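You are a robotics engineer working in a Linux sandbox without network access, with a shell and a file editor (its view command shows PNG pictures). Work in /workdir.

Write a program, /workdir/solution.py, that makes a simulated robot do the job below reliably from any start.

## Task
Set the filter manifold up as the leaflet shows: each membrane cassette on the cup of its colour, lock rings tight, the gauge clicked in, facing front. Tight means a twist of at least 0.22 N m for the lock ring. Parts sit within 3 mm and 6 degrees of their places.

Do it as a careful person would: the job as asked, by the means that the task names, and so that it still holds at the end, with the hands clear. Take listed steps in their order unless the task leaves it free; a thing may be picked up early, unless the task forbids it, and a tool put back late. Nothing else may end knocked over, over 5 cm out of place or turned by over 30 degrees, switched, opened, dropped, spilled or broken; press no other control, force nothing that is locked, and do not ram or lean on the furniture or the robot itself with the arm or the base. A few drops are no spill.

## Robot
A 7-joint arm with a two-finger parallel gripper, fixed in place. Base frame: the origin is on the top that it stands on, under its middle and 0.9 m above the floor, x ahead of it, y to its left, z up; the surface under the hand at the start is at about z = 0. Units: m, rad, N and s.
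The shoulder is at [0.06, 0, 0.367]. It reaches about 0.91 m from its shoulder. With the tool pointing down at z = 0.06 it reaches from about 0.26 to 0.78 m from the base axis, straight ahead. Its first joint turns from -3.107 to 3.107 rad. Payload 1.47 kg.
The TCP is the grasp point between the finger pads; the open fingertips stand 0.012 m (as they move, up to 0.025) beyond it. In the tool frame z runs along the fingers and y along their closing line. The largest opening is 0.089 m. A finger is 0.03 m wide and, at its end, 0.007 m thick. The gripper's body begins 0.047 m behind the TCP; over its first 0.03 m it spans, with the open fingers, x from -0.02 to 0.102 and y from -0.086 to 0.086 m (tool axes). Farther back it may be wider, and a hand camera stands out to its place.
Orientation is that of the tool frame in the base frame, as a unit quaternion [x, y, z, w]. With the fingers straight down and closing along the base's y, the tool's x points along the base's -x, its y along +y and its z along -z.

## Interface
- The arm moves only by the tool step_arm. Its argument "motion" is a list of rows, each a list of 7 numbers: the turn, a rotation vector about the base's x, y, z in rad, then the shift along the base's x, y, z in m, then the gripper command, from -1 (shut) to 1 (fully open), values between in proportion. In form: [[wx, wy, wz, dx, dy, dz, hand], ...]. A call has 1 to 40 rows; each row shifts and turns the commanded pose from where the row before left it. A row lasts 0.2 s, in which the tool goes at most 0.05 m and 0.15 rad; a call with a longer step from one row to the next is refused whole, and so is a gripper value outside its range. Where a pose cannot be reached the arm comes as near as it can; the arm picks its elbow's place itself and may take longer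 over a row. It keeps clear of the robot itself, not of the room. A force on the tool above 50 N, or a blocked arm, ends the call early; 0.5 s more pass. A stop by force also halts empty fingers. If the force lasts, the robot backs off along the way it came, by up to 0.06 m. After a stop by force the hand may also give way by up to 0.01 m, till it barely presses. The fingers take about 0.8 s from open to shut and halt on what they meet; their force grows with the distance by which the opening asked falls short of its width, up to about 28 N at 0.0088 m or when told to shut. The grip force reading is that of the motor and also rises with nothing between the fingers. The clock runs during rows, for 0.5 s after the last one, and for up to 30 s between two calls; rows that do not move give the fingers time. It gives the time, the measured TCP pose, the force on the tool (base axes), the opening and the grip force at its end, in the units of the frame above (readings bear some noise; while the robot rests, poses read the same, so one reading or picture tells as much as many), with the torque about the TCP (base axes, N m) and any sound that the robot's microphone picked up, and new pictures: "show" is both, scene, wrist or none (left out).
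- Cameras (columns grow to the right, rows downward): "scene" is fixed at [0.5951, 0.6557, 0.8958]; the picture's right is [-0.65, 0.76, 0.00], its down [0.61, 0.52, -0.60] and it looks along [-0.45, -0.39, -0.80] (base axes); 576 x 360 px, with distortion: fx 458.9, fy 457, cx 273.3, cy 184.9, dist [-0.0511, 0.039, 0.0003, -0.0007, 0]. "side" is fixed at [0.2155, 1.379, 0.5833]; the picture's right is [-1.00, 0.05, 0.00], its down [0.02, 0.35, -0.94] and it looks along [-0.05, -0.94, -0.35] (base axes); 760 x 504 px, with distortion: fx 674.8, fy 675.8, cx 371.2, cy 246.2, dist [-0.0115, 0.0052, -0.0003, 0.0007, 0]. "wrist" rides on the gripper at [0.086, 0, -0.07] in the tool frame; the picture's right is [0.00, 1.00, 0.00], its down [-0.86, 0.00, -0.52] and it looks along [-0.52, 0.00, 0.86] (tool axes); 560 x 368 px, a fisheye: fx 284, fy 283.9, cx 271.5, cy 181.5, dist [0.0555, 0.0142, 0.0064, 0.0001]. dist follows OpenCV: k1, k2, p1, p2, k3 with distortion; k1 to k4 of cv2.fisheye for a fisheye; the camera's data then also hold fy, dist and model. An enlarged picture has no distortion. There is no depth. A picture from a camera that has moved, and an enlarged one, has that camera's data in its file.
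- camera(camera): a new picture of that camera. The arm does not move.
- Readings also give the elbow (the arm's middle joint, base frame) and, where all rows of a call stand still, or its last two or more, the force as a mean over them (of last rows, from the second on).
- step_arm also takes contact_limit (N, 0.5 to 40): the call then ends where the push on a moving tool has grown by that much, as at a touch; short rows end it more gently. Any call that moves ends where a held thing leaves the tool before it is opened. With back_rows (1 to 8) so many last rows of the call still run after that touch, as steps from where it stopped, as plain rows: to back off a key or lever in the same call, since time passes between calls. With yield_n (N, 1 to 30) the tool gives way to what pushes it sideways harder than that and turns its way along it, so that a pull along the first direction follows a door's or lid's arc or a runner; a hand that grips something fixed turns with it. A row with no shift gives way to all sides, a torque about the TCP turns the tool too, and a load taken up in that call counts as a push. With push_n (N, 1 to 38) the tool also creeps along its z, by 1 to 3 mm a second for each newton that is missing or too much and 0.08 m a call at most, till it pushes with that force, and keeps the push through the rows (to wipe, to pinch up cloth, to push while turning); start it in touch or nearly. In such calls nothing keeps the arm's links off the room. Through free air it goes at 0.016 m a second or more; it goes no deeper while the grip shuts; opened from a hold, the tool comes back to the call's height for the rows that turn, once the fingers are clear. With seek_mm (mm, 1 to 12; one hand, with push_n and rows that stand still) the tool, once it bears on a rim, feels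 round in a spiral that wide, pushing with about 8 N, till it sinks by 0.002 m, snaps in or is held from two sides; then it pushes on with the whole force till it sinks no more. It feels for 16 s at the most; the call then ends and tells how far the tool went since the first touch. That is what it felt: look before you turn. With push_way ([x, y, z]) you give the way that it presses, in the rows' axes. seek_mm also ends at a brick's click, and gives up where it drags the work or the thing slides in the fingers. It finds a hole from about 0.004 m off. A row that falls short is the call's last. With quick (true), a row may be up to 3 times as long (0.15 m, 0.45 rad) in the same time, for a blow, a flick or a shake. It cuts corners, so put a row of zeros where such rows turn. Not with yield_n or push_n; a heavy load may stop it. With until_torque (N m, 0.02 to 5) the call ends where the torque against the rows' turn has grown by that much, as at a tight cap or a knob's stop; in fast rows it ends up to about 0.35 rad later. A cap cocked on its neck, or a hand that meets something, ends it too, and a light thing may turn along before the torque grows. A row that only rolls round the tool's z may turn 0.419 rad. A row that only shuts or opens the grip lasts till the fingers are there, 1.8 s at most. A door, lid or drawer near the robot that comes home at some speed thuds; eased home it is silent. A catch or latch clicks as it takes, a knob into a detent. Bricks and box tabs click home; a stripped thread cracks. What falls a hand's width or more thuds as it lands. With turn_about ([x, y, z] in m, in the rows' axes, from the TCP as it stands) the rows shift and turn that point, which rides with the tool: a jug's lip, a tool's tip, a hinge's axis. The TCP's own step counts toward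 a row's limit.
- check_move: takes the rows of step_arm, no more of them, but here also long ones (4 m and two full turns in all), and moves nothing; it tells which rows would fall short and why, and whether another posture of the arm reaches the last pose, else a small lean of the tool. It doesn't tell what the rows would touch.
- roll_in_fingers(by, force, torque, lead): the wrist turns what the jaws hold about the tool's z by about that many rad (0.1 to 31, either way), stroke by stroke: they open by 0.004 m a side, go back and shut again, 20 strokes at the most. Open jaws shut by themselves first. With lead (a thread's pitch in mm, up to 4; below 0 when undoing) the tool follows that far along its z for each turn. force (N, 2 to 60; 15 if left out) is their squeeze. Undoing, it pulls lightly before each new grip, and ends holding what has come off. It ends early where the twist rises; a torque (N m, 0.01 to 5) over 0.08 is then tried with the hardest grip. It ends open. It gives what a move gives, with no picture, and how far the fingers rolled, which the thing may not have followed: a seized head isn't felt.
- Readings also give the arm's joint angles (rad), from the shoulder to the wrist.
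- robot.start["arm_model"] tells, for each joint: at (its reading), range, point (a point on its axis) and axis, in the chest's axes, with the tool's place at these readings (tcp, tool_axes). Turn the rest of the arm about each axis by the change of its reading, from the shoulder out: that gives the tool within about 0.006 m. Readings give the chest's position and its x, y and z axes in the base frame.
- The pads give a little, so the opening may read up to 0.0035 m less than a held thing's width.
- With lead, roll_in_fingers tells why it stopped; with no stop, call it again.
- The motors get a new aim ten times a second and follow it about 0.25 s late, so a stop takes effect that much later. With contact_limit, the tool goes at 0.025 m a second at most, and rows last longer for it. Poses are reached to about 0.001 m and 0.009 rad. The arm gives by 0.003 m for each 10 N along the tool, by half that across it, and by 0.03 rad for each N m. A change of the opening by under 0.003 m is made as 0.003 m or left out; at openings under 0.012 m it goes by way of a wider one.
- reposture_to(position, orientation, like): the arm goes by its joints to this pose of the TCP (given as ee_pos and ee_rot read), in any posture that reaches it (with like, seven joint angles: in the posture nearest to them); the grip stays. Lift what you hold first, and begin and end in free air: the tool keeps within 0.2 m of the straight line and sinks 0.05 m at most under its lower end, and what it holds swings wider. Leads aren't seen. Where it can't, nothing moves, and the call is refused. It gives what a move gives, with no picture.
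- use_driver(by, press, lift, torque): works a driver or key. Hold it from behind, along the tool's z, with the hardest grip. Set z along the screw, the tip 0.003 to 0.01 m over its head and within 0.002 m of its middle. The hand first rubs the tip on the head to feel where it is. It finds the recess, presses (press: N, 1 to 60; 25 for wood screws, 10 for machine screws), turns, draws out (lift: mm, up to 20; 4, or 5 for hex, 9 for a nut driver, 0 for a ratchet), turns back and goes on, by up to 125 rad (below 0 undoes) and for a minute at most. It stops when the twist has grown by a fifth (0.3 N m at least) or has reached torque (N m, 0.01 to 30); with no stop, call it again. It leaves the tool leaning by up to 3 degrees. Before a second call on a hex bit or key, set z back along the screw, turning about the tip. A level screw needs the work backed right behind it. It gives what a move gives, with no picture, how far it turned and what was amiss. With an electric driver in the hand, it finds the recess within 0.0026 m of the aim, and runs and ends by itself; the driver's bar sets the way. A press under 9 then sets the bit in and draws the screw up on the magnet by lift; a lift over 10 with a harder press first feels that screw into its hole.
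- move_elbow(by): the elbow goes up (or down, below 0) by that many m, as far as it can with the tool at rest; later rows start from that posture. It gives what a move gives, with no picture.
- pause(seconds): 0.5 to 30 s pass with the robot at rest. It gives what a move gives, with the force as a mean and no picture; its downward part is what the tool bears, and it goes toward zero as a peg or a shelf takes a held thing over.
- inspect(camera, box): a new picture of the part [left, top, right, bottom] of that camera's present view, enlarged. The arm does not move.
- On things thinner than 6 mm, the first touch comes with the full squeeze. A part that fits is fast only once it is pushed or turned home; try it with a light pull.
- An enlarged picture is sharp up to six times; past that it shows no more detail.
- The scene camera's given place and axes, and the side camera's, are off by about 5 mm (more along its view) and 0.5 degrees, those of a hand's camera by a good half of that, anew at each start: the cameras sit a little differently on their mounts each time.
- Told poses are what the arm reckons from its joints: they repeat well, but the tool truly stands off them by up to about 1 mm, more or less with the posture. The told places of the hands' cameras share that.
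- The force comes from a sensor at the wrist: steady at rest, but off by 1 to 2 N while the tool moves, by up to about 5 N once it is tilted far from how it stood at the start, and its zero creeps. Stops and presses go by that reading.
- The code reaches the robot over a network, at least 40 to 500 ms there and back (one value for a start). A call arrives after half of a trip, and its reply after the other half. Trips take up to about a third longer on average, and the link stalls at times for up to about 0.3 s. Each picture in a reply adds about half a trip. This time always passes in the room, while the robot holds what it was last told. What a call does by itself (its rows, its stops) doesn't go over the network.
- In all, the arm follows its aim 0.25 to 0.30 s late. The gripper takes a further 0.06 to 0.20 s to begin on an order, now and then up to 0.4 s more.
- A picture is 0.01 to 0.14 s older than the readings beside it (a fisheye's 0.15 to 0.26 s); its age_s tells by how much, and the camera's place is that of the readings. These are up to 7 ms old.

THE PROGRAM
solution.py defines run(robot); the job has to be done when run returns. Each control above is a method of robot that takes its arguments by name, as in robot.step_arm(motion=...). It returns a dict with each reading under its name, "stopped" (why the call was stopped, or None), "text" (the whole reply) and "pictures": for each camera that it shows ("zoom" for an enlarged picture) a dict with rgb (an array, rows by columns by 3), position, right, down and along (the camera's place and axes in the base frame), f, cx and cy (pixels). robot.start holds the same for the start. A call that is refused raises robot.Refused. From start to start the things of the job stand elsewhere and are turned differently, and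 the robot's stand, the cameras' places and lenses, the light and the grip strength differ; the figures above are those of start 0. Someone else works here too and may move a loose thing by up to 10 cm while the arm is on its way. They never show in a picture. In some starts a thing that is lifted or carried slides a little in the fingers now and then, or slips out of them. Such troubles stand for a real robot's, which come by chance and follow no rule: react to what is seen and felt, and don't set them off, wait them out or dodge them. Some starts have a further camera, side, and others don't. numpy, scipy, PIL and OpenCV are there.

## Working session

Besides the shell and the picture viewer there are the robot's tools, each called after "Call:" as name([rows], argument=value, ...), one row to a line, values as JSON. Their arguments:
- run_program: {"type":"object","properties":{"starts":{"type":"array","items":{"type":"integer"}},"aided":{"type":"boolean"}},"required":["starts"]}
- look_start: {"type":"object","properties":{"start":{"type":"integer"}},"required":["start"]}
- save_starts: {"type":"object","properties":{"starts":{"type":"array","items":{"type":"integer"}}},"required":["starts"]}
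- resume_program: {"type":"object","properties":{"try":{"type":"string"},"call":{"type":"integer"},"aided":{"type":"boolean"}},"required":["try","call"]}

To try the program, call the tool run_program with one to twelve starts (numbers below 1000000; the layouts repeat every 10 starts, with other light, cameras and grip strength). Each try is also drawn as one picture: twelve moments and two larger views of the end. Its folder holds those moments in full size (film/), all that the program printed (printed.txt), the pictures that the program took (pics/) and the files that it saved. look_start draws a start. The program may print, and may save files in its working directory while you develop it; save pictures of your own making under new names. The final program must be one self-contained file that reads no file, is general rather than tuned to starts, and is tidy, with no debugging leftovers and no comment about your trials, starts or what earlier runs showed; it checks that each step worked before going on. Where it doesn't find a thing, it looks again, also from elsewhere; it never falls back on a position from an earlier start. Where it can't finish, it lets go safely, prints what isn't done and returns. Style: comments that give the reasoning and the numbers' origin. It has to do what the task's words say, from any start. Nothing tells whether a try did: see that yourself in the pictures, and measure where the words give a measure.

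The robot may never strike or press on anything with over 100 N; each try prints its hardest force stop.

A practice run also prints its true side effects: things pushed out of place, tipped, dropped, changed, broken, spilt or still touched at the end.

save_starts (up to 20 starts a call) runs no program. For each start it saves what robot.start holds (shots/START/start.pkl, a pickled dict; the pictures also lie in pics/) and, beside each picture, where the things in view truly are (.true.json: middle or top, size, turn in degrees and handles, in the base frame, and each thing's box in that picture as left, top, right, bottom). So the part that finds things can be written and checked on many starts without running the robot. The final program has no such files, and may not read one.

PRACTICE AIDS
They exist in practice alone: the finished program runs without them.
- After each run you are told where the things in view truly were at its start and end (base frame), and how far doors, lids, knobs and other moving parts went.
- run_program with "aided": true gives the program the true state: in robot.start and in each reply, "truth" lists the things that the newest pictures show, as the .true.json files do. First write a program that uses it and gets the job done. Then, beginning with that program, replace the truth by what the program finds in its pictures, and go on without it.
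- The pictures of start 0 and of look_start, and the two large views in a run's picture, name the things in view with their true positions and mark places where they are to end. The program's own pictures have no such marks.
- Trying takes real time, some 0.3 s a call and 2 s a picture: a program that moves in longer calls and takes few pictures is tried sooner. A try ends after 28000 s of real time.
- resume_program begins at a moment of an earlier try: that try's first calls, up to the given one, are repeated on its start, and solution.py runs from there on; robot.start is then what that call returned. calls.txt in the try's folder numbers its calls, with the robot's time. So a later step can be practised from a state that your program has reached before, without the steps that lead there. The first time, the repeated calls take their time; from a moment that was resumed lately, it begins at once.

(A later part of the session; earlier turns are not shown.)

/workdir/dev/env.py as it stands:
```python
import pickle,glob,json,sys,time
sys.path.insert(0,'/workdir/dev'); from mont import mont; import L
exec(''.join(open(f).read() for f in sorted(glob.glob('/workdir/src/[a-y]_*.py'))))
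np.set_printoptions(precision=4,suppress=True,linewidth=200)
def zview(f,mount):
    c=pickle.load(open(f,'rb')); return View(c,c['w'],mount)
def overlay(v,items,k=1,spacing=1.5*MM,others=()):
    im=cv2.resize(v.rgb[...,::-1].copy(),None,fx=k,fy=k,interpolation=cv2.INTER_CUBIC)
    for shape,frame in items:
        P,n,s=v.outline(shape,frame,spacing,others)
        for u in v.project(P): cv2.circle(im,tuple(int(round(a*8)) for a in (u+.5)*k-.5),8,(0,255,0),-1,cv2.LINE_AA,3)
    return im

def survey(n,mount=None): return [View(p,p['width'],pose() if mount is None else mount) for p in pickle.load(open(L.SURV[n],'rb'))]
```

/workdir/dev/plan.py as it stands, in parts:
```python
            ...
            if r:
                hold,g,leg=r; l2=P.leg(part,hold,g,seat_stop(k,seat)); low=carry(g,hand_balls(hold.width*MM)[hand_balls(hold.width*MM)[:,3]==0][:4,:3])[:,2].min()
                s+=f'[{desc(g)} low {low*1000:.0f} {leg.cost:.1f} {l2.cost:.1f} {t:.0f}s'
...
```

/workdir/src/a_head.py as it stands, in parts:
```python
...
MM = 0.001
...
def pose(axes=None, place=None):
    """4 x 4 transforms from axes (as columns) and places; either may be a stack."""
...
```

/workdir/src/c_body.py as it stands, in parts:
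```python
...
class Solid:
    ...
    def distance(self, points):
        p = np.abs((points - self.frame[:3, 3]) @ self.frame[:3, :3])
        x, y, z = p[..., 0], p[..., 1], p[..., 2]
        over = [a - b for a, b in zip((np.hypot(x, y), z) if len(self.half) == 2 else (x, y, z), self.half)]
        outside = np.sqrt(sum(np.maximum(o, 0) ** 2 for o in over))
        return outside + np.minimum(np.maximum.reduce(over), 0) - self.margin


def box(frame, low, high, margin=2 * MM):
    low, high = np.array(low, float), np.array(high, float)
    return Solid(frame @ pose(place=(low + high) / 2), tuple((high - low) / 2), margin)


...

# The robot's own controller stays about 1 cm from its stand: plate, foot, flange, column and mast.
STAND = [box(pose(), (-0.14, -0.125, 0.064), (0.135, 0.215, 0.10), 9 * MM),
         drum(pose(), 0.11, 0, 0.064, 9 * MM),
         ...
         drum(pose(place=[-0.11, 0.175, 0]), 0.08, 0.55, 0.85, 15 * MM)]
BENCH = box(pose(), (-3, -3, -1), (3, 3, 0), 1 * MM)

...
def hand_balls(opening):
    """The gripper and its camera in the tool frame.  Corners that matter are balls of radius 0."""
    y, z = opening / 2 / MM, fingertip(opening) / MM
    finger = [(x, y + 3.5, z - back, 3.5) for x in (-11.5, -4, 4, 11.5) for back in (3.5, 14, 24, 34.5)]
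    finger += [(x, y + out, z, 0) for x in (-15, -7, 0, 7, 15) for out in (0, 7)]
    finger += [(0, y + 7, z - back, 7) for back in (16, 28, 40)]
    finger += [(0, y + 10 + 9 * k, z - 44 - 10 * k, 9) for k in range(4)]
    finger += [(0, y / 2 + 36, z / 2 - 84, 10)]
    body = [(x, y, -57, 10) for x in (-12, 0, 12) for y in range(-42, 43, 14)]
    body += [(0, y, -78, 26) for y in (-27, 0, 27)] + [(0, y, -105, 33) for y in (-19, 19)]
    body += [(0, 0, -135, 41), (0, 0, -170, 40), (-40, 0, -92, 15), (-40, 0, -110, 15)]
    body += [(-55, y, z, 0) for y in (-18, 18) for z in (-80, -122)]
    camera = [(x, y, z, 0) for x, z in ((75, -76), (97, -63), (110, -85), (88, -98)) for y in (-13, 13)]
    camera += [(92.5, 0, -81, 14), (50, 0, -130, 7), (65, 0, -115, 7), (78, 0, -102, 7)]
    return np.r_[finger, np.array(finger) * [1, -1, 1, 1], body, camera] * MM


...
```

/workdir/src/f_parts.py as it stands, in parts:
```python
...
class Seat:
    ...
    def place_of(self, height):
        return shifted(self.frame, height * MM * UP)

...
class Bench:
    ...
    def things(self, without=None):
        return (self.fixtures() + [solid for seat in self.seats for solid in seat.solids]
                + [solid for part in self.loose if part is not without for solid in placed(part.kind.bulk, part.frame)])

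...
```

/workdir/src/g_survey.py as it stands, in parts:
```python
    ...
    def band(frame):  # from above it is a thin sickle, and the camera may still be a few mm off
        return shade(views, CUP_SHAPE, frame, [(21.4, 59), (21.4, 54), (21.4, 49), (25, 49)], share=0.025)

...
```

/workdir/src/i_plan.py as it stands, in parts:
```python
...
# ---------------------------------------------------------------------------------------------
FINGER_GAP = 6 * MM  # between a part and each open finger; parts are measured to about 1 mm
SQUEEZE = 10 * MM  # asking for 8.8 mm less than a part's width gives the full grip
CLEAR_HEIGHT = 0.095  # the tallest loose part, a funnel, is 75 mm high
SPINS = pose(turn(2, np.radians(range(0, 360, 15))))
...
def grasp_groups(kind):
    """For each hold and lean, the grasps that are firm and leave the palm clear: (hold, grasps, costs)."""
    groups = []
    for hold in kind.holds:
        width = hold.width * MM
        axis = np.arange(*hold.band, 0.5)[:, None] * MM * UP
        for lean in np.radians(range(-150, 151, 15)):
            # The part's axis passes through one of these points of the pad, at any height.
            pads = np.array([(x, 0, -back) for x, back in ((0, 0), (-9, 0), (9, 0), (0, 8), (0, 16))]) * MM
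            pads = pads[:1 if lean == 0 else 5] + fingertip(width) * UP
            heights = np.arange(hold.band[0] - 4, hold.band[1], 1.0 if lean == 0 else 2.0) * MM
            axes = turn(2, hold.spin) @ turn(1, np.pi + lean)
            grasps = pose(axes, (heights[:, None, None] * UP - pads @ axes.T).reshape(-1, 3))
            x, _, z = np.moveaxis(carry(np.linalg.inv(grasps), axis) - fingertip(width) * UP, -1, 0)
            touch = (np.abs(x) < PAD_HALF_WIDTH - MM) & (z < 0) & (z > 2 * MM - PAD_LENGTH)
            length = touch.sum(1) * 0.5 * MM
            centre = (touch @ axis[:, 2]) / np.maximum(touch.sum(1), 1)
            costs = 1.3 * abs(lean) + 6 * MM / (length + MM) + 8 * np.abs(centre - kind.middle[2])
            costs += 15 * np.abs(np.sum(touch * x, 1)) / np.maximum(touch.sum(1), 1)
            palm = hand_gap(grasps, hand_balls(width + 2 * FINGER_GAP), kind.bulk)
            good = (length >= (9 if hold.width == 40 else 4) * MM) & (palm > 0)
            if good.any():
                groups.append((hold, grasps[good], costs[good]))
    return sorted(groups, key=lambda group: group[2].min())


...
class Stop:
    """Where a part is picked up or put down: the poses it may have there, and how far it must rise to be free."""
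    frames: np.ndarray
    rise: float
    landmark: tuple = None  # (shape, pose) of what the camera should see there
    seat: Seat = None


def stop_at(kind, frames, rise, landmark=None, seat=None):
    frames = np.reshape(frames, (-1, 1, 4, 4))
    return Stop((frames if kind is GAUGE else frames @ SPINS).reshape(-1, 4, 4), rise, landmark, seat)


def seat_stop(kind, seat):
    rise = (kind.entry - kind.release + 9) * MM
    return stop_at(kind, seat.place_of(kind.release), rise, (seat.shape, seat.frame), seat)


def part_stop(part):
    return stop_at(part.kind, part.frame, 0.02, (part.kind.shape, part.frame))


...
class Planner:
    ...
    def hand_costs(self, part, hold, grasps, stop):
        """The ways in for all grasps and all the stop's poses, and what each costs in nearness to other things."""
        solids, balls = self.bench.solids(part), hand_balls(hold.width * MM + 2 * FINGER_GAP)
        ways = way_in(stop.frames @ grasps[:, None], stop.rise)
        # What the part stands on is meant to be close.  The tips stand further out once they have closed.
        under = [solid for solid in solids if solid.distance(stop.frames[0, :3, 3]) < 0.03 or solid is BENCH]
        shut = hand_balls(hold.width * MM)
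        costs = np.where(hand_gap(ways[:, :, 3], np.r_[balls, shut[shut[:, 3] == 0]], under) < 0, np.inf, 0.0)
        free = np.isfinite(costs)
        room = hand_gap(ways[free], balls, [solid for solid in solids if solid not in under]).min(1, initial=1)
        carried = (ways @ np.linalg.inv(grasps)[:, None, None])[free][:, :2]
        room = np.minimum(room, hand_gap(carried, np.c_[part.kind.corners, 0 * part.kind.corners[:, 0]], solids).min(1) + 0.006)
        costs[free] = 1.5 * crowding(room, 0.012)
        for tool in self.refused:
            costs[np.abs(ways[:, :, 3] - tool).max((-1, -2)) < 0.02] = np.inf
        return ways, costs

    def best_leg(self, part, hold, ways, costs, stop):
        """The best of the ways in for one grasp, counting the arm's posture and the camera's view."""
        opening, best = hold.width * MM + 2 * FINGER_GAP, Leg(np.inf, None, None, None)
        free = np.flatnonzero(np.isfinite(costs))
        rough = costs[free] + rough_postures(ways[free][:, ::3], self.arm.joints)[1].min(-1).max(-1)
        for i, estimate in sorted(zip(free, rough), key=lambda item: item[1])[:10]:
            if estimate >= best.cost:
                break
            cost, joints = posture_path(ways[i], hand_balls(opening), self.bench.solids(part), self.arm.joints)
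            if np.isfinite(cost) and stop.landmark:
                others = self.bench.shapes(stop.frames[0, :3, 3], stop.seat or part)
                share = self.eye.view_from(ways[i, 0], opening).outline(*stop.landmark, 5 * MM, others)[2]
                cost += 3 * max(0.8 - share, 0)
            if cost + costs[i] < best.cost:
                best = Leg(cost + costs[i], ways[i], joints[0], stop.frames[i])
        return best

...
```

```bash
cd /workdir; ls runs/021_start19 runs/024_start3 | head -40; head -5 runs/021_start19/calls.txt | cut -c1-300; wc -l runs/021_start19/calls.txt; tail -3 runs/021_start19/calls.txt | cut -c1-200; cat dev/cal2.py; cat runs/023_start3/printed.txt | head -20 | cut -c1-200; cat dev/mont.py
```

```text
runs/021_start19:
calls.txt
film
film.png
pics
printed.txt
solution.py
survey.pkl

runs/024_start3:
cal.pkl
calls.txt
film
film.png
pics
printed.txt
solution.py
1 1.0 s step_arm
2 3.4 s reposture_to
3 6.2 s reposture_to
4 8.4 s reposture_to
5 10.6 s reposture_to
28 runs/021_start19/calls.txt
26 40.2 s reposture_to
27 40.5 s camera
28 41.0 s check_move
exec(open('/workdir/dev/env.py').read())
mount=pose()
D=pickle.load(open('runs/023_start3/cal.pkl','rb'))
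S=dict(cas=(CASSETTE_SHAPE,0,0),sup=(SUPPORT_SHAPE,.006,0),ring=(RING_SHAPE,0,0),fun=(FUNNEL_SHAPE,0,0),port=(PORT_SHAPE,0,0),cupY=(CUP_SHAPE,0,0),gauge=(GAUGE_SHAPE,.008,-106))
V={n:[View(d['pic'],d['w'],mount) for d in D if d['name']==n] for n in S}
F={n:pose(turn(2,np.radians(S[n][2])),[*[d['P'] for d in D if d['name']==n][0][:2],S[n][1]]) for n in S}
def solo(v,shape,fr):
    for reach,step in((.009,.0015),(.002,.0005)):
        o=grid(reach,step,v.frame[:3,:2].T); sc=match([v],shape,fr,o,step); fr=shifted(fr,o[sc.argmax()])
    return refine([v],shape,fr,np.eye(6)[:,:3]*.003)
def bundle(names,its=3,first=True):
    own={n:[solo(v,S[n][0],F[n])[0] for v in V[n]] for n in names} if first else {n:[F[n]]*len(V[n]) for n in names}
    for it in range(its):
        M={n:[edge_marks(v,S[n][0],f,.0007) for v,f in zip(V[n],own[n])] for n in names}
        def res(x):
            mount[:]=nudged(pose(),x[:6]*[2.5,2.5,2.5,5,5,5]*MM)
            return np.concatenate([edge_misses(v,shifted(F[n],x[6+3*i:9+3*i]*MM),m) for i,n in enumerate(names) for v,m in zip(V[n],M[n])])
        x=least_squares(lambda x:np.r_[res(x),x[:6]*1.,x[6:]*.01],np.zeros(6+3*len(names)),loss='soft_l1',f_scale=.2).x; r=res(x)
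        for i,n in enumerate(names): F[n]=shifted(F[n],x[6+3*i:9+3*i]*MM); own[n]=[F[n]]*len(V[n])
        print(names,np.median(abs(r)).round(3),mount[:3,3]*1000,rotation_vector(mount[:3,:3])*1000)
if __name__=='__main__':
  for names in (['cupY'],['sup'],['cas'],['cupY','sup','cas','ring']):
    mount[:]=pose(); bundle(names)
  np.save('dev/he3b.npy',mount)
  for n in S:
    R=[solo(v,S[n][0],F[n]) for v in V[n]]; P=np.array([r[0][:3,3] for r in R])*1000
    print(n,np.median(P,0).round(1),(P-np.median(P,0)).round(1).tolist(),[round(r[1],2) for r in R])
    F[n][:3,3]=np.median(P,0)/1000
  pickle.dump(F,open('dev/F3.pkl','wb'))
  ims=[cv2.resize(overlay(v,[(S[n][0],F[n])]),(400,400)) for n in ('cupY','fun','gauge','sup','ring') for v in V[n][:4]]
  cv2.imwrite('dev/v.png',np.vstack([np.hstack((ims+[ims[0]*0]*5)[i:i+5]) for i in range(0,len(ims),5)]))
none cupY 0 -0.4
cupY 0.11 before [-0.2 -0.1 -0. ] after [-0.2 -0.1  0.2] cam [ 0.7 -0.4 -0.5] rot [ 0.  -1.1 -1.9] [ 0.8 -0.2 -1.1]
cupY 0.11 before [ 0.   0.1 -0.2] after [0.2 0.1 0.2] cam [ 1.  -0.7 -0.2] rot [ 1.2 -3.7  0.6] [-0.3 -1.6  0.1]
cupY 0.11 before [-0.1  0.1 -0.2] after [-0.2  0.1 -0.1] cam [ 0.9 -0.6 -0.4] rot [ 0.7  0.9 -0.9] [-0.4  2.5 -1.5]
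cupY 0.11 before [ 0.1 -0.2 -1. ] after [0.1 0.1 0.1] cam [ 0.7 -0.1 -0.3] rot [1.5 2.  2.6] [3.7 3.6 4.3]
cupY 0.11 before [0.  0.1 0.4] after [-0.3  0.1  0.2] cam [ 0.8 -0.7 -0.3] rot [0.3 0.7 0.6] [0.3 1.  0.5]
none port 0 -0.4
none port 1.5 -0.3
none port 0 0.45
none ring 0 -0.4
none ring 1.5 -0.3
ring 0.13 before [ 0.5  0.2 -0.4] after [ 0.3  0.1 -0.2] cam [ 0.7 -0.6 -0.6] rot [-2.3  1.2 -0.6] [-1.   3.6  1. ]
ring 0.16 before [ 0.2 -0.4 -0.2] after [-0.1 -0.3 -0.1] cam [ 0.8 -0.9 -0.3] rot [ 3.7 -1.5  3.2] [ 4.4 -1.2  3. ]
none fun 0 -0.4
none fun 1.5 -0.3
before [-0.2 -0.1 -0.4] after [-0.2 -0.2 -0.4] cam [ 0.5 -0.3 -0.8]
before [-0.6 -0.1 -0.4] after [-0.6 -0.2 -0.4] cam [ 0.1 -0.3 -0.8]
before [-0.1 -0.5 -0.6] after [-0.2 -0.4 -0.6] cam [ 0.8 -0.6 -0.8]
before [-0.6 -0.4 -0.6] after [-0.6 -0.4 -0.6] cam [ 0.3 -0.6 -0.8]
before [-1.  -0.4 -0.6] after [-1.  -0.4 -0.6] cam [ 0.  -0.6 -0.8]
import pickle,cv2,numpy as np,sys
def mont(ims,cols):
    h=max(i.shape[0] for i in ims);w=max(i.shape[1] for i in ims)
    rows=(len(ims)+cols-1)//cols
    o=np.zeros((rows*h,cols*w,3),np.uint8)
    for k,i in enumerate(ims):
        o[k//cols*h:k//cols*h+i.shape[0],k%cols*w:k%cols*w+i.shape[1]]=i
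    return o
if __name__=='__main__':
  for cam in ['scene','wrist','side']:
    ims=[]
    for n in range(10):
        s=pickle.load(open(f'shots/{n}/start.pkl','rb'))
        if cam in s['pictures']:
            im=s['pictures'][cam]['rgb'][...,::-1].copy()
            cv2.putText(im,str(n),(5,25),0,1,(0,0,255),2)
            ims.append(im)
    cv2.imwrite(f'dev/m_{cam}.png',mont(ims,3))
```

```bash
cd /workdir; sed -n '/^def run/,$p' runs/021_start19/solution.py; sed -n '/^import pickle/,$p' runs/023_start3/solution.py; grep -n "until_torque\|push_n\|contact_limit" -r runs/01[2-8]_start3/solution.py | cut -c1-220 | sort -u -t: -k3 | head -20
```

```text
def run(robot):
    arm=Arm(robot); out=[]
    arm.shift([0,0,max(0,.33-arm.tool[2,3])],step=.04)
    B=hand_balls(FULL_OPENING); S=STAND+[box(pose(),(-3,-3,-1),(3,3,.265))]
    L=[(b,.33,np.pi) for b in (-80,-40,0,40,80)]+[(b,.36,.2) for b in (90,54,18,-18,-54,-90)]
    for b,r,spin in L:
        b=np.radians(b); T=pose(turn(2,b+spin)@turn(1,np.pi),[.06+r*np.cos(b),r*np.sin(b),.31])
        P=postures(T[None],B,STAND,arm.joints)
        t=time.time(); ok=arm.travel(P[0][1][0],B,STAND,.285); print(ok,arm.joints,arm.state['time_s'],round(time.time()-t,2))
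        p=robot.camera(camera='wrist')['pictures']['wrist']; p['tool']=arm.tool; p['width']=arm.width; out.append(p)
    r=robot.check_move(motion=[[0,0,0,-.05,.3,-.25,1]]); print({k:v for k,v in r.items() if k!='pictures'})
    pickle.dump(out,open('survey.pkl','wb'))
import pickle, time
np.set_printoptions(precision=4,suppress=True,linewidth=200)
def run(robot):
    arm=Arm(robot); eye=Eye(arm); out=[]
    arm.shift([0,0,max(0,.33-arm.tool[2,3])],step=.04)
    B=hand_balls(FULL_OPENING); S=STAND+[box(pose(),(-3,-3,-1),(3,3,.08)),box(pose(),(.47,-.2,0),(.7,.3,.27))]
    T=dict(cupY=((.311,.081,.062),.035),port=((.323,-.061,.05),.025),ring=((.267,-.332,.016),.045),gauge=((.124,-.356,.04),.045),sup=((.141,-.299,.03),.035),fun=((.267,.452,.038),.05),cas=((.148,.362,.006),.025))
    for n,(P,rad) in T.items():
        P=np.array(P); az=np.arctan2(P[1],P[0]-.06)
        for spin,tilt,off in ((0,-.4,0),(1.5,-.3,.04),(-1.5,0.3,-.04),(0,.45,0),(1.5,.3,0),(-1.5,-.4,0))[:6 if n in('cupY','fun','gauge') else 4]:
            R=turn(2,az+np.pi+spin)@turn(1,np.pi+tilt)
            for d in (.11,.13,.16,.2):
                t=pose(R,P+R@([.086,off,-.07]*np.array([-1,1,-1])-(d+.06)*np.array([-.5175,0,.8557])))
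                O=postures(t[None],B,S,arm.joints)
                if hand_gap(t[None],B,S)[0]>.01 and O and arm.travel(O[0][1][0],B,S,.12): break
            else: print('none',n,spin,tilt); continue
            before=arm.tool; v=eye.close(P,rad); arm.note(robot.pause(seconds=.5))
            f=lambda a:(a[:3,3]-t[:3,3])*1000
            if n in('cupY','ring'): print(n,d,'before',f(before).round(1),'after',f(arm.tool).round(1),'cam',f(v.tool).round(1),'rot',(rotation_vector(arm.tool[:3,:3]@t[:3,:3].T)*1000).round(1),(rotation_vector(v.tool[:3,:3]@t[:3,:3].T)*1000).round(1))
            out.append(dict(name=n,P=P,pic=dict(rgb=v.rgb,right=v.told[:3,0],down=v.told[:3,1],along=v.told[:3,2],position=v.told[:3,3],f=v.focal[0],cx=v.centre[0],cy=v.centre[1]),w=arm.width,tool=arm.tool))
    for k in range(6):
        arm.shift([.0004,0,0],rest=1); b=arm.tool; v=eye.wide(); arm.note(robot.pause(seconds=.5)); t=arm.aim
        print('before',f(b).round(1),'after',f(arm.tool).round(1),'cam',f(v.tool).round(1))
    pickle.dump(out,open('cal.pkl','wb'))
runs/012_start3/solution.py:93:        a.go([*cup,z1],step=.002,contact_limit=6); a.say('touch'); 
runs/016_start3/solution.py:108:        a.go([*port,.088],step=.002,contact_limit=lim); a.say(lim)
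runs/016_start3/solution.py:99:        a.last=robot.step_arm(motion=[[0,0,-.05,0,0,0,-1]]*20,until_torque=lim); a.sync(); a.say(lim); print((a.R*y0.inv()).as_rotvec()); yaw()
runs/013_start3/solution.py:93:        turn(-1.,push_n=3); a.say('turn'); truth()
runs/014_start3/solution.py:95:        turn(-2.2,-2.2*.002/6.283,n=22,until_torque=.15); a.say('turn'); truth()
runs/012_start3/solution.py:99:    a.go([*cup,.105],step=.004,contact_limit=4); a.say('touch'); wz(a,a.pos+[0,0,-.03],.04,'ring_in'); side('ring_s1',.13)
runs/016_start3/solution.py:110:    a.go(a.p+[0,0,.004],step=.001,contact_limit=4); a.say('pull')
```

```bash
cd /workdir; sed -n '84,$p' runs/014_start3/solution.py | cut -c1-260; cut -c1-230 runs/014_start3/printed.txt | head -40; echo; sed -n '84,$p' runs/016_start3/solution.py | cut -c1-260;  cut -c1-230 runs/016_start3/printed.txt | head -40
```

```text
    cup=np.array([.3114,.0809])
    def side(n,z=0.1): zoom_on(robot,'side',S,[*cup,z],50,n)
    def truth():
        r=robot.camera(camera='wrist'); print('   ',[(t['name'],t['centre'],t['yaw'],t['tilt'],t['foot_top_z']) for t in r['truth'] if 'ring' in t['name'] and np.hypot(*(np.array(t['centre'][:2])-cup))<.008])
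    def turn(ang,dz=0,n=None,**kw):
        n=n or int(np.ceil(abs(ang)/.14))
        a.last=robot.step_arm(motion=[[0,0,ang/n,0,0,dz/n,a.hand]]*n,**kw); a.sync()

    for k in range(14):
        a.go(hand=H(.06)); a.go([*cup,max(.1145,a.p[2])],down(np.pi+1.0)); a.go(hand=-1,still=2); a.say('regrip')
        a.go(still=3); a.say('still')
        turn(-2.2,-2.2*.002/6.283,n=22,until_torque=.15); a.say('turn'); truth()
        if a.last['stopped']: print(a.last['stopped']); break
    for k in range(8):
        a.go(still=2); a.say('hold')
        if a.last['ft_torque'][2]>.4: break
        turn(-.03); a.say('more'); truth()
    side('s1',.13)
    a.go(hand=H(.06)); a.go([*cup,.2]); wz(a,[*cup,.1],.05,'done')
regrip 161.9 p [0.3102, 0.0808, 0.1174] F [-2.1, 1.9, 0.6] T [-0.01, 0.02, -0.01] w 0.0512 27.5  {'mean force': [-1.86, 1.67, 0.5]}
still 163.5 p [0.3102, 0.0808, 0.1174] F [-2.2, 2.1, 0.8] T [-0.04, 0.01, 0.0] w 0.0512 28.1  {'mean force': [-2.22, 1.96, 0.55]}
turn 168.7 p [0.3104, 0.0815, 0.1165] F [-2.2, 5.1, 0.4] T [-0.01, -0.01, 0.03] w 0.0512 27.3  {}
    [('lock ring', [0.31, 0.081, 0.087], 147.0, 0, [0.071, 0.102])]
regrip 176.4 p [0.3105, 0.0811, 0.1166] F [-4.5, 5.7, -0.1] T [0.09, 0.18, 0.02] w 0.0521 27.8  {'mean force': [-3.74, 4.36, 0.35]}
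still 178.0 p [0.3105, 0.0811, 0.1166] F [-4.5, 5.6, 0.0] T [0.12, 0.16, 0.04] w 0.0521 27.4  {'mean force': [-4.6, 5.7, -0.13]}
turn 183.2 p [0.3106, 0.081, 0.1158] F [-5.6, 4.6, 0.9] T [0.13, -0.16, 0.04] w 0.0521 27.7  {}
    [('lock ring', [0.31, 0.081, 0.086], 22.0, 0, [0.071, 0.102])]
regrip 190.8 p [0.3111, 0.082, 0.1173] F [-7.9, 6.8, 4.0] T [-0.01, 0.13, 0.01] w 0.0508 27.6  {'mean force': [-6.24, 5.44, 3.35]}
still 192.4 p [0.3111, 0.082, 0.1173] F [-7.7, 6.9, 3.3] T [-0.02, 0.11, -0.01] w 0.0508 27.8  {'mean force': [-7.74, 6.82, 3.82]}
turn 197.6 p [0.3107, 0.0804, 0.1163] F [-5.9, 2.7, 1.6] T [0.02, 0.06, 0.02] w 0.0508 27.8  {}
    [('lock ring', [0.31, 0.081, 0.086], -103.0, 0, [0.07, 0.101])]
regrip 205.5 p [0.3111, 0.0816, 0.1169] F [-8.0, 6.5, 4.2] T [0.05, 0.09, -0.02] w 0.0521 27.7  {'mean force': [-6.46, 5.51, 3.59]}
still 207.0 p [0.3111, 0.0816, 0.1169] F [-7.8, 6.8, 4.4] T [0.02, 0.14, -0.01] w 0.0521 27.3  {'mean force': [-7.84, 6.68, 4.15]}
turn 212.2 p [0.3107, 0.0803, 0.1161] F [-8.3, 3.8, 2.6] T [0.06, -0.03, 0.04] w 0.0521 27.6  {}
    [('lock ring', [0.31, 0.081, 0.085], 132.0, 0, [0.069, 0.1])]
regrip 219.9 p [0.3107, 0.0812, 0.1164] F [-7.2, 7.8, 1.2] T [0.03, 0.06, -0.02] w 0.0508 27.3  {'mean force': [-5.62, 5.58, 0.98]}
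still 221.4 p [0.3107, 0.0813, 0.1164] F [-7.2, 7.5, 1.2] T [0.01, 0.04, -0.02] w 0.0508 27.6  {'mean force': [-7.17, 7.74, 0.77]}
turn 227.6 p [0.3108, 0.0806, 0.1154] F [-0.6, 0.8, 0.1] T [-0.04, -0.04, -0.02] w 0.0508 27.8 stopped in row 22: the torque grew by the amount asked; the commanded  {}
    [('lock ring', [0.31, 0.081, 0.084], 11.0, 0, [0.069, 0.1])]
stopped in row 22: the torque grew by the amount asked; the commanded pose is now the measured one
hold 229.3 p [0.3108, 0.0806, 0.1154] F [-2.4, -0.3, 4.0] T [-0.01, -0.25, 0.0] w 0.0508 27.6  {'mean force': [-0.38, 0.57, 1.44]}
more 230.2 p [0.3108, 0.0806, 0.1153] F [-0.8, -0.5, 2.7] T [0.08, -0.01, 0.08] w 0.0508 28.0  {}
    [('lock ring', [0.31, 0.081, 0.084], 9.0, 0, [0.069, 0.1])]
hold 231.9 p [0.3108, 0.0806, 0.1153] F [1.3, -0.2, 0.1] T [-0.02, 0.1, 0.03] w 0.0508 27.7  {'mean force': [0.22, -0.43, 1.73]}
more 232.9 p [0.3108, 0.0806, 0.1153] F [-1.4, -0.1, 0.8] T [-0.07, -0.2, 0.15] w 0.0508 27.9  {}
    [('lock ring', [0.31, 0.081, 0.084], 8.0, 0, [0.069, 0.1])]
hold 234.6 p [0.3108, 0.0806, 0.1153] F [-0.7, 0.4, 1.7] T [0.01, -0.04, -0.06] w 0.0508 27.3  {'mean force': [-0.31, 0.2, 1.79]}
more 235.5 p [0.3108, 0.0806, 0.1153] F [-3.0, -1.5, 5.7] T [0.04, -0.22, 0.09] w 0.0508 27.5  {}
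    [('lock ring', [0.31, 0.081, 0.084], 6.0, 0, [0.069, 0.1])]
hold 237.2 p [0.3108, 0.0806, 0.1153] F [3.6, 1.3, -0.4] T [-0.04, 0.28, -0.04] w 0.0508 28.0  {'mean force': [0.24, -0.12, 1.49]}
more 238.2 p [0.3107, 0.0806, 0.1152] F [2.7, 0.6, 0.2] T [-0.07, 0.25, 0.03] w 0.0508 27.9  {}
    [('lock ring', [0.31, 0.081, 0.084], 4.0, 0, [0.069, 0.1])]
hold 239.9 p [0.3108, 0.0806, 0.1152] F [0.2, 0.5, 1.4] T [-0.03, 0.05, -0.06] w 0.0508 28.1  {'mean force': [0.25, 0.27, 1.61]}
more 241.0 p [0.3108, 0.0806, 0.1152] F [0.4, 0.3, -0.1] T [-0.12, -0.02, 0.16] w 0.0508 27.7  {}
    [('lock ring', [0.31, 0.081, 0.084], 2.0, 0, [0.069, 0.1])]
hold 242.7 p [0.3108, 0.0806, 0.1152] F [-1.6, -0.3, 4.0] T [0.01, -0.14, -0.01] w 0.0508 28.0  {'mean force': [0.5, 0.21, 2.16]}
more 243.8 p [0.3107, 0.0805, 0.1151] F [0.0, -0.4, 0.9] T [-0.13, 0.06, 0.17] w 0.0508 27.5  {}
    [('lock ring', [0.31, 0.081, 0.084], 1.0, 0, [0.069, 0.1])]
hold 245.5 p [0.3107, 0.0805, 0.1152] F [-2.5, -0.8, 4.5] T [-0.05, -0.27, 0.04] w 0.0508 27.8  {'mean force': [0.38, 0.16, 1.66]}

    cup=np.array([.3114,.0809])
    def side(n,z=0.1): zoom_on(robot,'side',S,[*cup,z],50,n)
    def truth():
        r=robot.camera(camera='wrist'); print('   ',[(t['name'],t['centre'],t['yaw'],t['tilt'],t['foot_top_z']) for t in r['truth'] if 'ring' in t['name'] and np.hypot(*(np.array(t['centre'][:2])-cup))<.008])
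    def turn(ang,dz=0,n=None,**kw):
        n=n or int(np.ceil(abs(ang)/.14))
        a.last=robot.step_arm(motion=[[0,0,ang/n,0,0,dz/n,a.hand]]*n,**kw); a.sync()


    a.go(hand=H(.06)); a.go([*cup,.1152],down(np.pi+1.0)); a.go(hand=-1,still=2); a.say('regrip')

    def yaw(): 
        r=robot.camera(camera='wrist'); print([(t['name'][-4:],t['yaw'],t['foot_top_z'][0]) for t in r['truth'] if np.hypot(*(np.array(t['centre'][:2])-cup))<.008])
    for lim in (.25,.35,.45):
        y0=Rot.from_quat(a.last['ee_rot'])
        a.last=robot.step_arm(motion=[[0,0,-.05,0,0,0,-1]]*20,until_torque=lim); a.sync(); a.say(lim); print((a.R*y0.inv()).as_rotvec()); yaw()
        a.go(hand=H(.06)); a.go([*cup,.1152],down(np.pi+1.0)); a.go(hand=-1,still=2); a.say('regrip')
    a.go(hand=H(.06)); a.go([*cup,.22])
    G=[.1251,-.3575]; port=np.array([.3239,-.0573])
    a.rep([*G,.2],down(np.radians(-106+180))); a.go([*G,.1],hand=H(.04)); a.go([*G,.068],step=.01,still=1); a.go(hand=-1); a.say('grip')
    a.go([*G,.1],step=.01); a.go([*G,.17]); a.say('lift'); wz(a,a.pos+[0,0,-.02],.05,'g_held')
    a.rep([*port,.17],down(np.radians(-85+180))); a.go([*port,.113],still=2); a.say('above'); wz(a,a.pos+[0,0,-.03],.05,'g_above')
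    zoom_on(robot,'side',S,[*port,.08],40,'g_s0')
    for lim in (4,8,12,16):
        a.go([*port,.088],step=.002,contact_limit=lim); a.say(lim)
        r=robot.camera(camera='side'); print([t for t in r['truth'] if 'gauge' in t['name']])
    a.go(a.p+[0,0,.004],step=.001,contact_limit=4); a.say('pull')
    zoom_on(robot,'side',S,[*port,.08],40,'g_s1')
    a.go(hand=H(.04)); a.go([*port,.2]); zoom_on(robot,'side',S,[*port,.08],40,'g_s2')
regrip 235.2 p [0.3105, 0.0807, 0.1159] F [0.4, -0.1, 0.7] T [0.02, 0.23, 0.02] w 0.0521 27.6  {'mean force': [-0.16, 0.45, 0.67]}
0.25 238.3 p [0.3103, 0.0807, 0.1158] F [-1.5, 1.0, 0.2] T [-0.08, -0.03, -0.11] w 0.0521 27.8 stopped in row 7: the torque grew by the amount asked; the commanded p {}
[ 0.0012 -0.0031 -0.2434]
[('ette', -178.0, 0.079), ('nnel', -139.0, 0.084), ('ring', -3.0, 0.069)]
regrip 243.3 p [0.3107, 0.0814, 0.1158] F [-4.1, 1.1, 4.4] T [-0.06, -0.16, -0.02] w 0.0515 27.7  {'mean force': [-2.76, 1.24, 2.76]}
0.35 245.5 p [0.3109, 0.0815, 0.1156] F [-0.8, 0.1, 1.1] T [-0.07, 0.0, -0.08] w 0.0512 27.2 stopped in row 4: the torque grew by the amount asked; the commanded p {}
[-0.0018  0.0036 -0.1548]
[('ette', -180.0, 0.079), ('nnel', -141.0, 0.084), ('ring', -8.0, 0.069)]
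regrip 250.3 p [0.311, 0.0815, 0.1159] F [-2.6, 1.8, 0.7] T [-0.01, -0.08, -0.04] w 0.0521 27.3  {'mean force': [-2.03, 1.51, 0.87]}
0.45 253.3 p [0.3111, 0.0815, 0.1155] F [-1.2, 1.9, 0.2] T [0.06, 0.03, -0.27] w 0.0508 25.9 stopped in row 8: the torque grew by the amount asked; the commanded p {}
[-0.0033 -0.0034 -0.2955]
[('ette', 178.0, 0.079), ('nnel', -145.0, 0.084), ('ring', -15.0, 0.069)]
regrip 258.0 p [0.3103, 0.0808, 0.1155] F [-2.3, 1.9, 0.9] T [-0.02, -0.09, 0.02] w 0.0515 27.9  {'mean force': [-1.71, 1.57, 1.02]}
grip 268.0 p [0.1246, -0.3576, 0.0685] F [0.0, 0.3, 0.3] T [-0.06, -0.04, 0.01] w 0.0201 28.3  {'mean force': [0.04, 0.2, 0.2]}
lift 270.9 p [0.1252, -0.357, 0.17] F [0.0, -0.2, -0.5] T [0.0, -0.02, 0.0] w 0.0201 27.7  {}
above 275.1 p [0.3238, -0.0575, 0.1144] F [-0.8, 0.0, 3.2] T [-0.03, -0.05, 0.01] w 0.0201 28.0  {'mean force': [-0.14, -0.12, 1.81]}
4 276.9 p [0.3237, -0.0574, 0.1144] F [-0.8, 0.2, 0.5] T [-0.04, -0.04, 0.01] w 0.0201 28.3 stopped in row 2: the force on the tool changed by as much as was aske {}
[{'name': 'vacuum gauge', 'centre': [0.323, -0.057, 0.086], 'size': [0.04, 0.02, 0.063], 'yaw': -85.0, 'tilt': 0, 'foot_top_z': [0.054, 0.117]}]
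8 278.5 p [0.3242, -0.0576, 0.1144] F [-0.1, -0.1, -1.1] T [-0.02, -0.03, 0.0] w 0.0201 27.8 stopped in row 3: the force on the tool changed by as much as was aske {}
[{'name': 'vacuum gauge', 'centre': [0.324, -0.057, 0.086], 'size': [0.04, 0.02, 0.063], 'yaw': -85.0, 'tilt': 0, 'foot_top_z': [0.054, 0.117]}]
12 280.4 p [0.3239, -0.0575, 0.1144] F [-0.5, 0.1, 0.4] T [-0.02, -0.01, 0.01] w 0.0201 28.0 stopped in row 4: the force on the tool changed by as much as was aske {}
[{'name': 'vacuum gauge', 'centre': [0.324, -0.057, 0.086], 'size': [0.04, 0.02, 0.063], 'yaw': -85.0, 'tilt': 0, 'foot_top_z': [0.054, 0.117]}]
16 282.4 p [0.3243, -0.0576, 0.1144] F [0.0, -0.3, -0.6] T [0.03, -0.01, -0.01] w 0.0201 27.4 stopped in row 5: the force on the tool changed by as much as was aske {}
[{'name': 'vacuum gauge', 'centre': [0.324, -0.057, 0.086], 'size': [0.04, 0.02, 0.063], 'yaw': -85.0, 'tilt': 0, 'foot_top_z': [0.054, 0.117]}]
pull 284.5 p [0.324, -0.0575, 0.1179] F [0.1, -0.4, -0.9] T [0.03, -0.01, 0.01] w 0.0201 28.1  {}
```

```bash
cd /workdir; python - <<'E'
import re
def sub(f,a,b,n=1):
    s=open(f).read(); assert a in s,(f,a); open(f,'w').write(s.replace(a,b) if n==0 else s.replace(a,b,n))
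sub('src/c_body.py',"""# The robot's own controller stays about 1 cm from its stand: plate, foot, flange, column and mast.
STAND = [box(pose(), (-0.14, -0.125, 0.064), (0.135, 0.215, 0.10), 9 * MM),""","""# The stand: plate, foot, flange, column and mast, with the margins that the robot's controller keeps.
STAND = [box(pose(), (-0.14, -0.125, 0.064), (0.135, 0.215, 0.10), 5 * MM),""")
sub('src/c_body.py',"""    finger += [(0, y + 7, z - back, 7) for back in (16, 28, 40)]
""","""    finger += [(0, y + 7, z - back, 7) for back in (16, 28, 40)]
    finger += [(x, y + 14, z - back, 0) for x in (-7, 7) for back in (9, 24, 39)]
""")
sub('src/i_plan.py',"""FINGER_GAP = 6 * MM  # between a part and each open finger; parts are measured to about 1 mm
""","""FINGER_GAP = 6 * MM  # between a part and each open finger; parts are measured to about 1 mm
RELEASE_GAP = 3.5 * MM  # less will do for letting go, as the part is then midway between them
""")
sub('src/i_plan.py',"""            heights = np.arange(hold.band[0] - 4, hold.band[1], 1.0 if lean == 0 else 2.0) * MM
""","""            step = max(1, np.ptp(hold.band) // 20) * (1 if lean == 0 else 2)
            heights = np.arange(hold.band[0] - 4, hold.band[1], step) * MM
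""")
sub('src/i_plan.py',"""    rise: float
    landmark: tuple = None  # (shape, pose) of what the camera should see there
    seat: Seat = None


def stop_at(kind, frames, rise, landmark=None, seat=None):
    frames = np.reshape(frames, (-1, 1, 4, 4))
    return Stop((frames if kind is GAUGE else frames @ SPINS).reshape(-1, 4, 4), rise, landmark, seat)


def seat_stop(kind, seat):
    rise = (kind.entry - kind.release + 9) * MM
    return stop_at(kind, seat.place_of(kind.release), rise, (seat.shape, seat.frame), seat)


def part_stop(part):
    return stop_at(part.kind, part.frame, 0.02, (part.kind.shape, part.frame))
""","""    rise: float = 20 * MM  # the longest stem is 14 mm
    gap: float = RELEASE_GAP
    landmark: tuple = None  # (shape, pose) of what the camera should see there
    seat: Seat = None


def stop_at(kind, frames, **details):
    frames = np.reshape(frames, (-1, 1, 4, 4))
    return Stop((frames if kind is GAUGE else frames @ SPINS).reshape(-1, 4, 4), **details)


def seat_stop(kind, seat):
    rise = (kind.entry - kind.release + 9) * MM
    return stop_at(kind, seat.place_of(kind.release), rise=rise, landmark=(seat.shape, seat.frame), seat=seat)


def part_stop(part):
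    return stop_at(part.kind, part.frame, gap=FINGER_GAP, landmark=(part.kind.shape, part.frame))
""")
sub('src/i_plan.py',"hand_balls(hold.width * MM + 2 * FINGER_GAP)\n        ways","hand_balls(hold.width * MM + 2 * stop.gap)\n        ways")
sub('src/i_plan.py',"opening, best = hold.width * MM + 2 * FINGER_GAP, Leg","opening, best = hold.width * MM + 2 * stop.gap, Leg")
sub('src/i_plan.py',"""        under = [solid for solid in solids if solid.distance(stop.frames[0, :3, 3]) < 0.03 or solid is BENCH]
        shut = hand_balls(hold.width * MM)
""","""        foot = stop.frames[0, :3, 3]
        under = [BENCH] + [solid for solid in self.bench.things(part) if solid.distance(foot) < 0.03]
        shut = hand_balls(hold.width * MM)
""")
sub('src/c_body.py',"BENCH = box(pose(), (-3, -3, -1), (3, 3, 0), 1 * MM)","BENCH = box(pose(), (-3, -3, -1), (3, 3, 0), 1.9 * MM)")
E
(OMP_NUM_THREADS=1 python dev/plan.py 0 2 > /tmp/p1.txt 2>&1 &) ; OMP_NUM_THREADS=1 python dev/plan.py 9 5 3 > /tmp/p2.txt 2>&1; sleep 10; cat /tmp/p1.txt /tmp/p2.txt
```

```text
== 0
supp: [lean -15 low 30 1.2 0.8 5s] [lean -15 low 32 0.3 0.7 5s] [lean -15 low 32 0.3 0.9 4s] 
cass: [lean -15 low 9 0.2 1.5 1s] [lean -15 low 9 0.2 1.6 2s] [lean  -0 low 5 0.2 2.1 2s] 
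funn: [lean  -0 low 30 0.1 0.5 1s] [lean -15 low 25 0.2 0.2 9s] [lean -15 low 25 0.2 0.4 7s] 
lock: [lean -30 low 26 0.1 0.4 9s stroke 180 1s] [lean -45 low 23 0.3 0.3 17s stroke 135 2s] [lean -45 low 23 0.3 0.4 13s stroke 135 2s] 
gaug: [lean  -0 low 28 0.2 1.2 1s] 
== 2
supp: [lean  -0 low 27 0.1 0.4 1s] [lean  -0 low 27 0.2 0.4 1s] [lean  15 low 26 0.2 0.5 2s] 
cass: [lean  -0 low 5 0.2 1.0 1s] [lean  15 low 3 0.7 1.5 1s] [lean  15 low 3 0.7 1.5 1s] 
funn: [lean  -0 low 21 0.2 0.1 1s] [lean  -0 low 21 0.2 0.1 1s] [lean  -0 low 45 1.0 0.1 1s] 
lock: [lean  -0 low 23 0.2 0.6 5s stroke 180 1s] [lean  -0 low 23 0.2 0.5 5s stroke 180 1s] [lean -45 low 20 0.5 0.4 11s stroke 180 1s] 
gaug: [NONE 2s] 
== 9
supp: [lean -15 low 30 1.2 0.8 4s] [lean -15 low 32 1.2 0.5 4s] [lean -15 low 30 1.2 0.8 5s] 
cass: [lean  -0 low 5 0.2 1.0 2s] [lean  -0 low 5 0.2 1.0 2s] [lean -15 low 9 0.2 1.5 2s] 
funn: [lean  -0 low 21 0.1 0.1 3s] [lean  -0 low 21 0.2 0.2 1s] [lean -15 low 25 0.2 0.2 7s] 
lock: [lean  -0 low 23 0.2 0.6 6s stroke 180 1s] [lean  -0 low 23 0.2 0.6 6s stroke 180 1s] [lean -45 low 20 0.2 0.5 10s stroke 135 1s] 
gaug: [lean  -0 low 55 1.1 2.3 3s] 
== 5
supp: [lean  -0 low 27 0.9 0.4 3s] [lean  -0 low 27 1.2 0.4 4s] [lean  15 low 26 0.7 0.8 4s] 
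cass: [lean  -0 low 5 0.2 1.0 1s] [lean  -0 low 5 0.2 1.0 1s] [lean  -0 low 5 0.2 1.0 2s] 
funn: [lean  -0 low 21 0.1 0.1 1s] [lean  -0 low 21 0.2 0.1 2s] [lean  -0 low 21 0.2 0.1 1s] 
lock: [lean  -0 low 23 0.2 0.6 5s stroke 180 1s] [lean  -0 low 23 0.5 0.6 8s stroke 180 1s] [lean -30 low 26 0.2 0.4 6s stroke 180 1s] 
gaug: [lean  15 low 46 0.8 0.5 2s] 
== 3
supp: [lean -15 low 32 0.2 0.5 3s] [lean  -0 low 27 0.5 0.8 3s] [lean  -0 low 27 0.2 0.9 2s] 
cass: [lean  -0 low 5 0.2 1.0 1s] [lean  -0 low 5 0.3 1.3 2s] [lean  -0 low 5 0.2 1.5 1s] 
funn: [lean  -0 low 21 0.1 0.1 1s] [lean  -0 low 21 0.1 0.5 2s] [lean  -0 low 21 0.1 0.6 2s] 
lock: [lean  -0 low 23 0.2 0.6 5s stroke 180 1s] [lean  -0 low 23 0.2 1.0 9s stroke 180 1s] [lean  -0 low 23 0.1 1.2 9s stroke 180 1s] 
gaug: [lean  -0 low 26 0.3 0.5 0s] 
```

```bash
cd /workdir; python - <<'E'
def sub(f,a,b,n=1):
    s=open(f).read(); assert a in s,(f,a); open(f,'w').write(s.replace(a,b) if n==0 else s.replace(a,b,n))
sub('src/i_plan.py',"""        under = [BENCH] + [solid for solid in self.bench.things(part) if solid.distance(foot) < 0.03]
""","""        under = [solid for solid in solids if solid is BENCH or solid.distance(foot) < 0.03 and solid not in STAND]
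""")
sub('dev/plan.py',"[:4,:3])[:,2].min()","[:10,:3])[:,2].min()")
E
(OMP_NUM_THREADS=1 python dev/plan.py 0 2 > /tmp/p1.txt 2>&1 &) ; OMP_NUM_THREADS=1 python dev/plan.py 9 5 3 > /tmp/p2.txt 2>&1; sleep 3; cat /tmp/p1.txt /tmp/p2.txt
```

```text
== 0
supp: [lean -15 low 20 1.0 0.2 3s] [lean -15 low 22 0.3 0.3 2s] [lean -15 low 22 0.3 0.6 2s] 
cass: [lean -15 low 3 0.2 0.2 0s] [lean -15 low 3 0.2 0.3 1s] [lean -15 low 3 0.2 0.5 1s] 
funn: [lean  -0 low 30 0.1 0.5 1s] [lean -15 low 14 0.2 0.2 4s] [lean -15 low 14 0.2 0.4 3s] 
lock: [lean -15 low 17 0.2 0.3 3s stroke 180 1s] [lean -15 low 17 0.1 0.4 5s stroke 135 2s] [lean -15 low 17 0.2 0.6 6s stroke 135 2s] 
gaug: [lean  -0 low 28 0.2 1.2 1s] 
== 2
supp: [lean  -0 low 22 0.2 0.1 1s] [lean  -0 low 22 0.2 0.1 0s] [lean  15 low 22 0.2 0.1 1s] 
cass: [lean  -0 low 3 0.2 0.1 1s] [lean  15 low 3 0.7 0.2 1s] [lean  15 low 3 0.7 0.1 1s] 
funn: [lean  -0 low 21 0.2 0.1 1s] [lean  -0 low 21 0.2 0.1 1s] [lean  -0 low 45 1.0 0.1 1s] 
lock: [lean  -0 low 17 0.2 0.2 1s stroke 180 1s] [lean  -0 low 17 0.2 0.2 1s stroke 180 1s] [lean  30 low 9 0.4 0.4 10s stroke 180 1s] 
gaug: [NONE 2s] 
== 9
supp: [lean -15 low 20 1.0 0.2 3s] [lean  15 low 20 0.8 0.4 3s] [lean -15 low 20 0.9 0.2 3s] 
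cass: [lean  -0 low 3 0.2 0.1 1s] [lean  -0 low 3 0.2 0.2 1s] [lean -15 low 3 0.2 0.2 1s] 
funn: [lean  -0 low 21 0.1 0.1 2s] [lean  -0 low 21 0.2 0.2 1s] [lean -15 low 14 0.2 0.2 4s] 
lock: [lean  -0 low 17 0.2 0.3 1s stroke 180 1s] [lean  -0 low 18 0.2 0.3 1s stroke 180 1s] [lean -15 low 17 0.2 0.3 2s stroke 135 1s] 
gaug: [lean  -0 low 55 1.1 2.3 2s] 
== 5
supp: [lean  -0 low 22 0.9 0.1 1s] [lean -30 low 21 0.2 0.2 2s] [lean -30 low 21 0.6 0.1 2s] 
cass: [lean  -0 low 3 0.2 0.1 0s] [lean  -0 low 3 0.2 0.1 0s] [lean  -0 low 3 0.2 0.1 1s] 
funn: [lean  -0 low 21 0.1 0.1 1s] [lean  -0 low 21 0.2 0.1 2s] [lean  -0 low 21 0.2 0.1 1s] 
lock: [lean  -0 low 17 0.2 0.2 1s stroke 180 1s] [lean  -0 low 17 0.5 0.2 1s stroke 180 1s] [lean -15 low 17 0.2 0.3 2s stroke 180 1s] 
gaug: [lean  15 low 46 0.8 0.5 2s] 
== 3
supp: [lean  -0 low 23 0.9 0.1 1s] [lean  -0 low 22 0.5 0.5 1s] [lean  -0 low 22 0.2 0.6 1s] 
cass: [lean  -0 low 3 0.2 0.1 1s] [lean  -0 low 3 0.3 0.5 1s] [lean  -0 low 3 0.3 0.6 0s] 
funn: [lean  -0 low 21 0.1 0.1 1s] [lean  -0 low 21 0.1 0.5 2s] [lean  -0 low 21 0.1 0.6 3s] 
lock: [lean  -0 low 17 0.2 0.3 1s stroke 180 1s] [lean  -0 low 17 0.2 0.7 2s stroke 180 1s] [lean  -0 low 17 0.2 0.8 3s stroke 180 1s] 
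gaug: [lean  -0 low 25 0.3 0.5 0s] 
```

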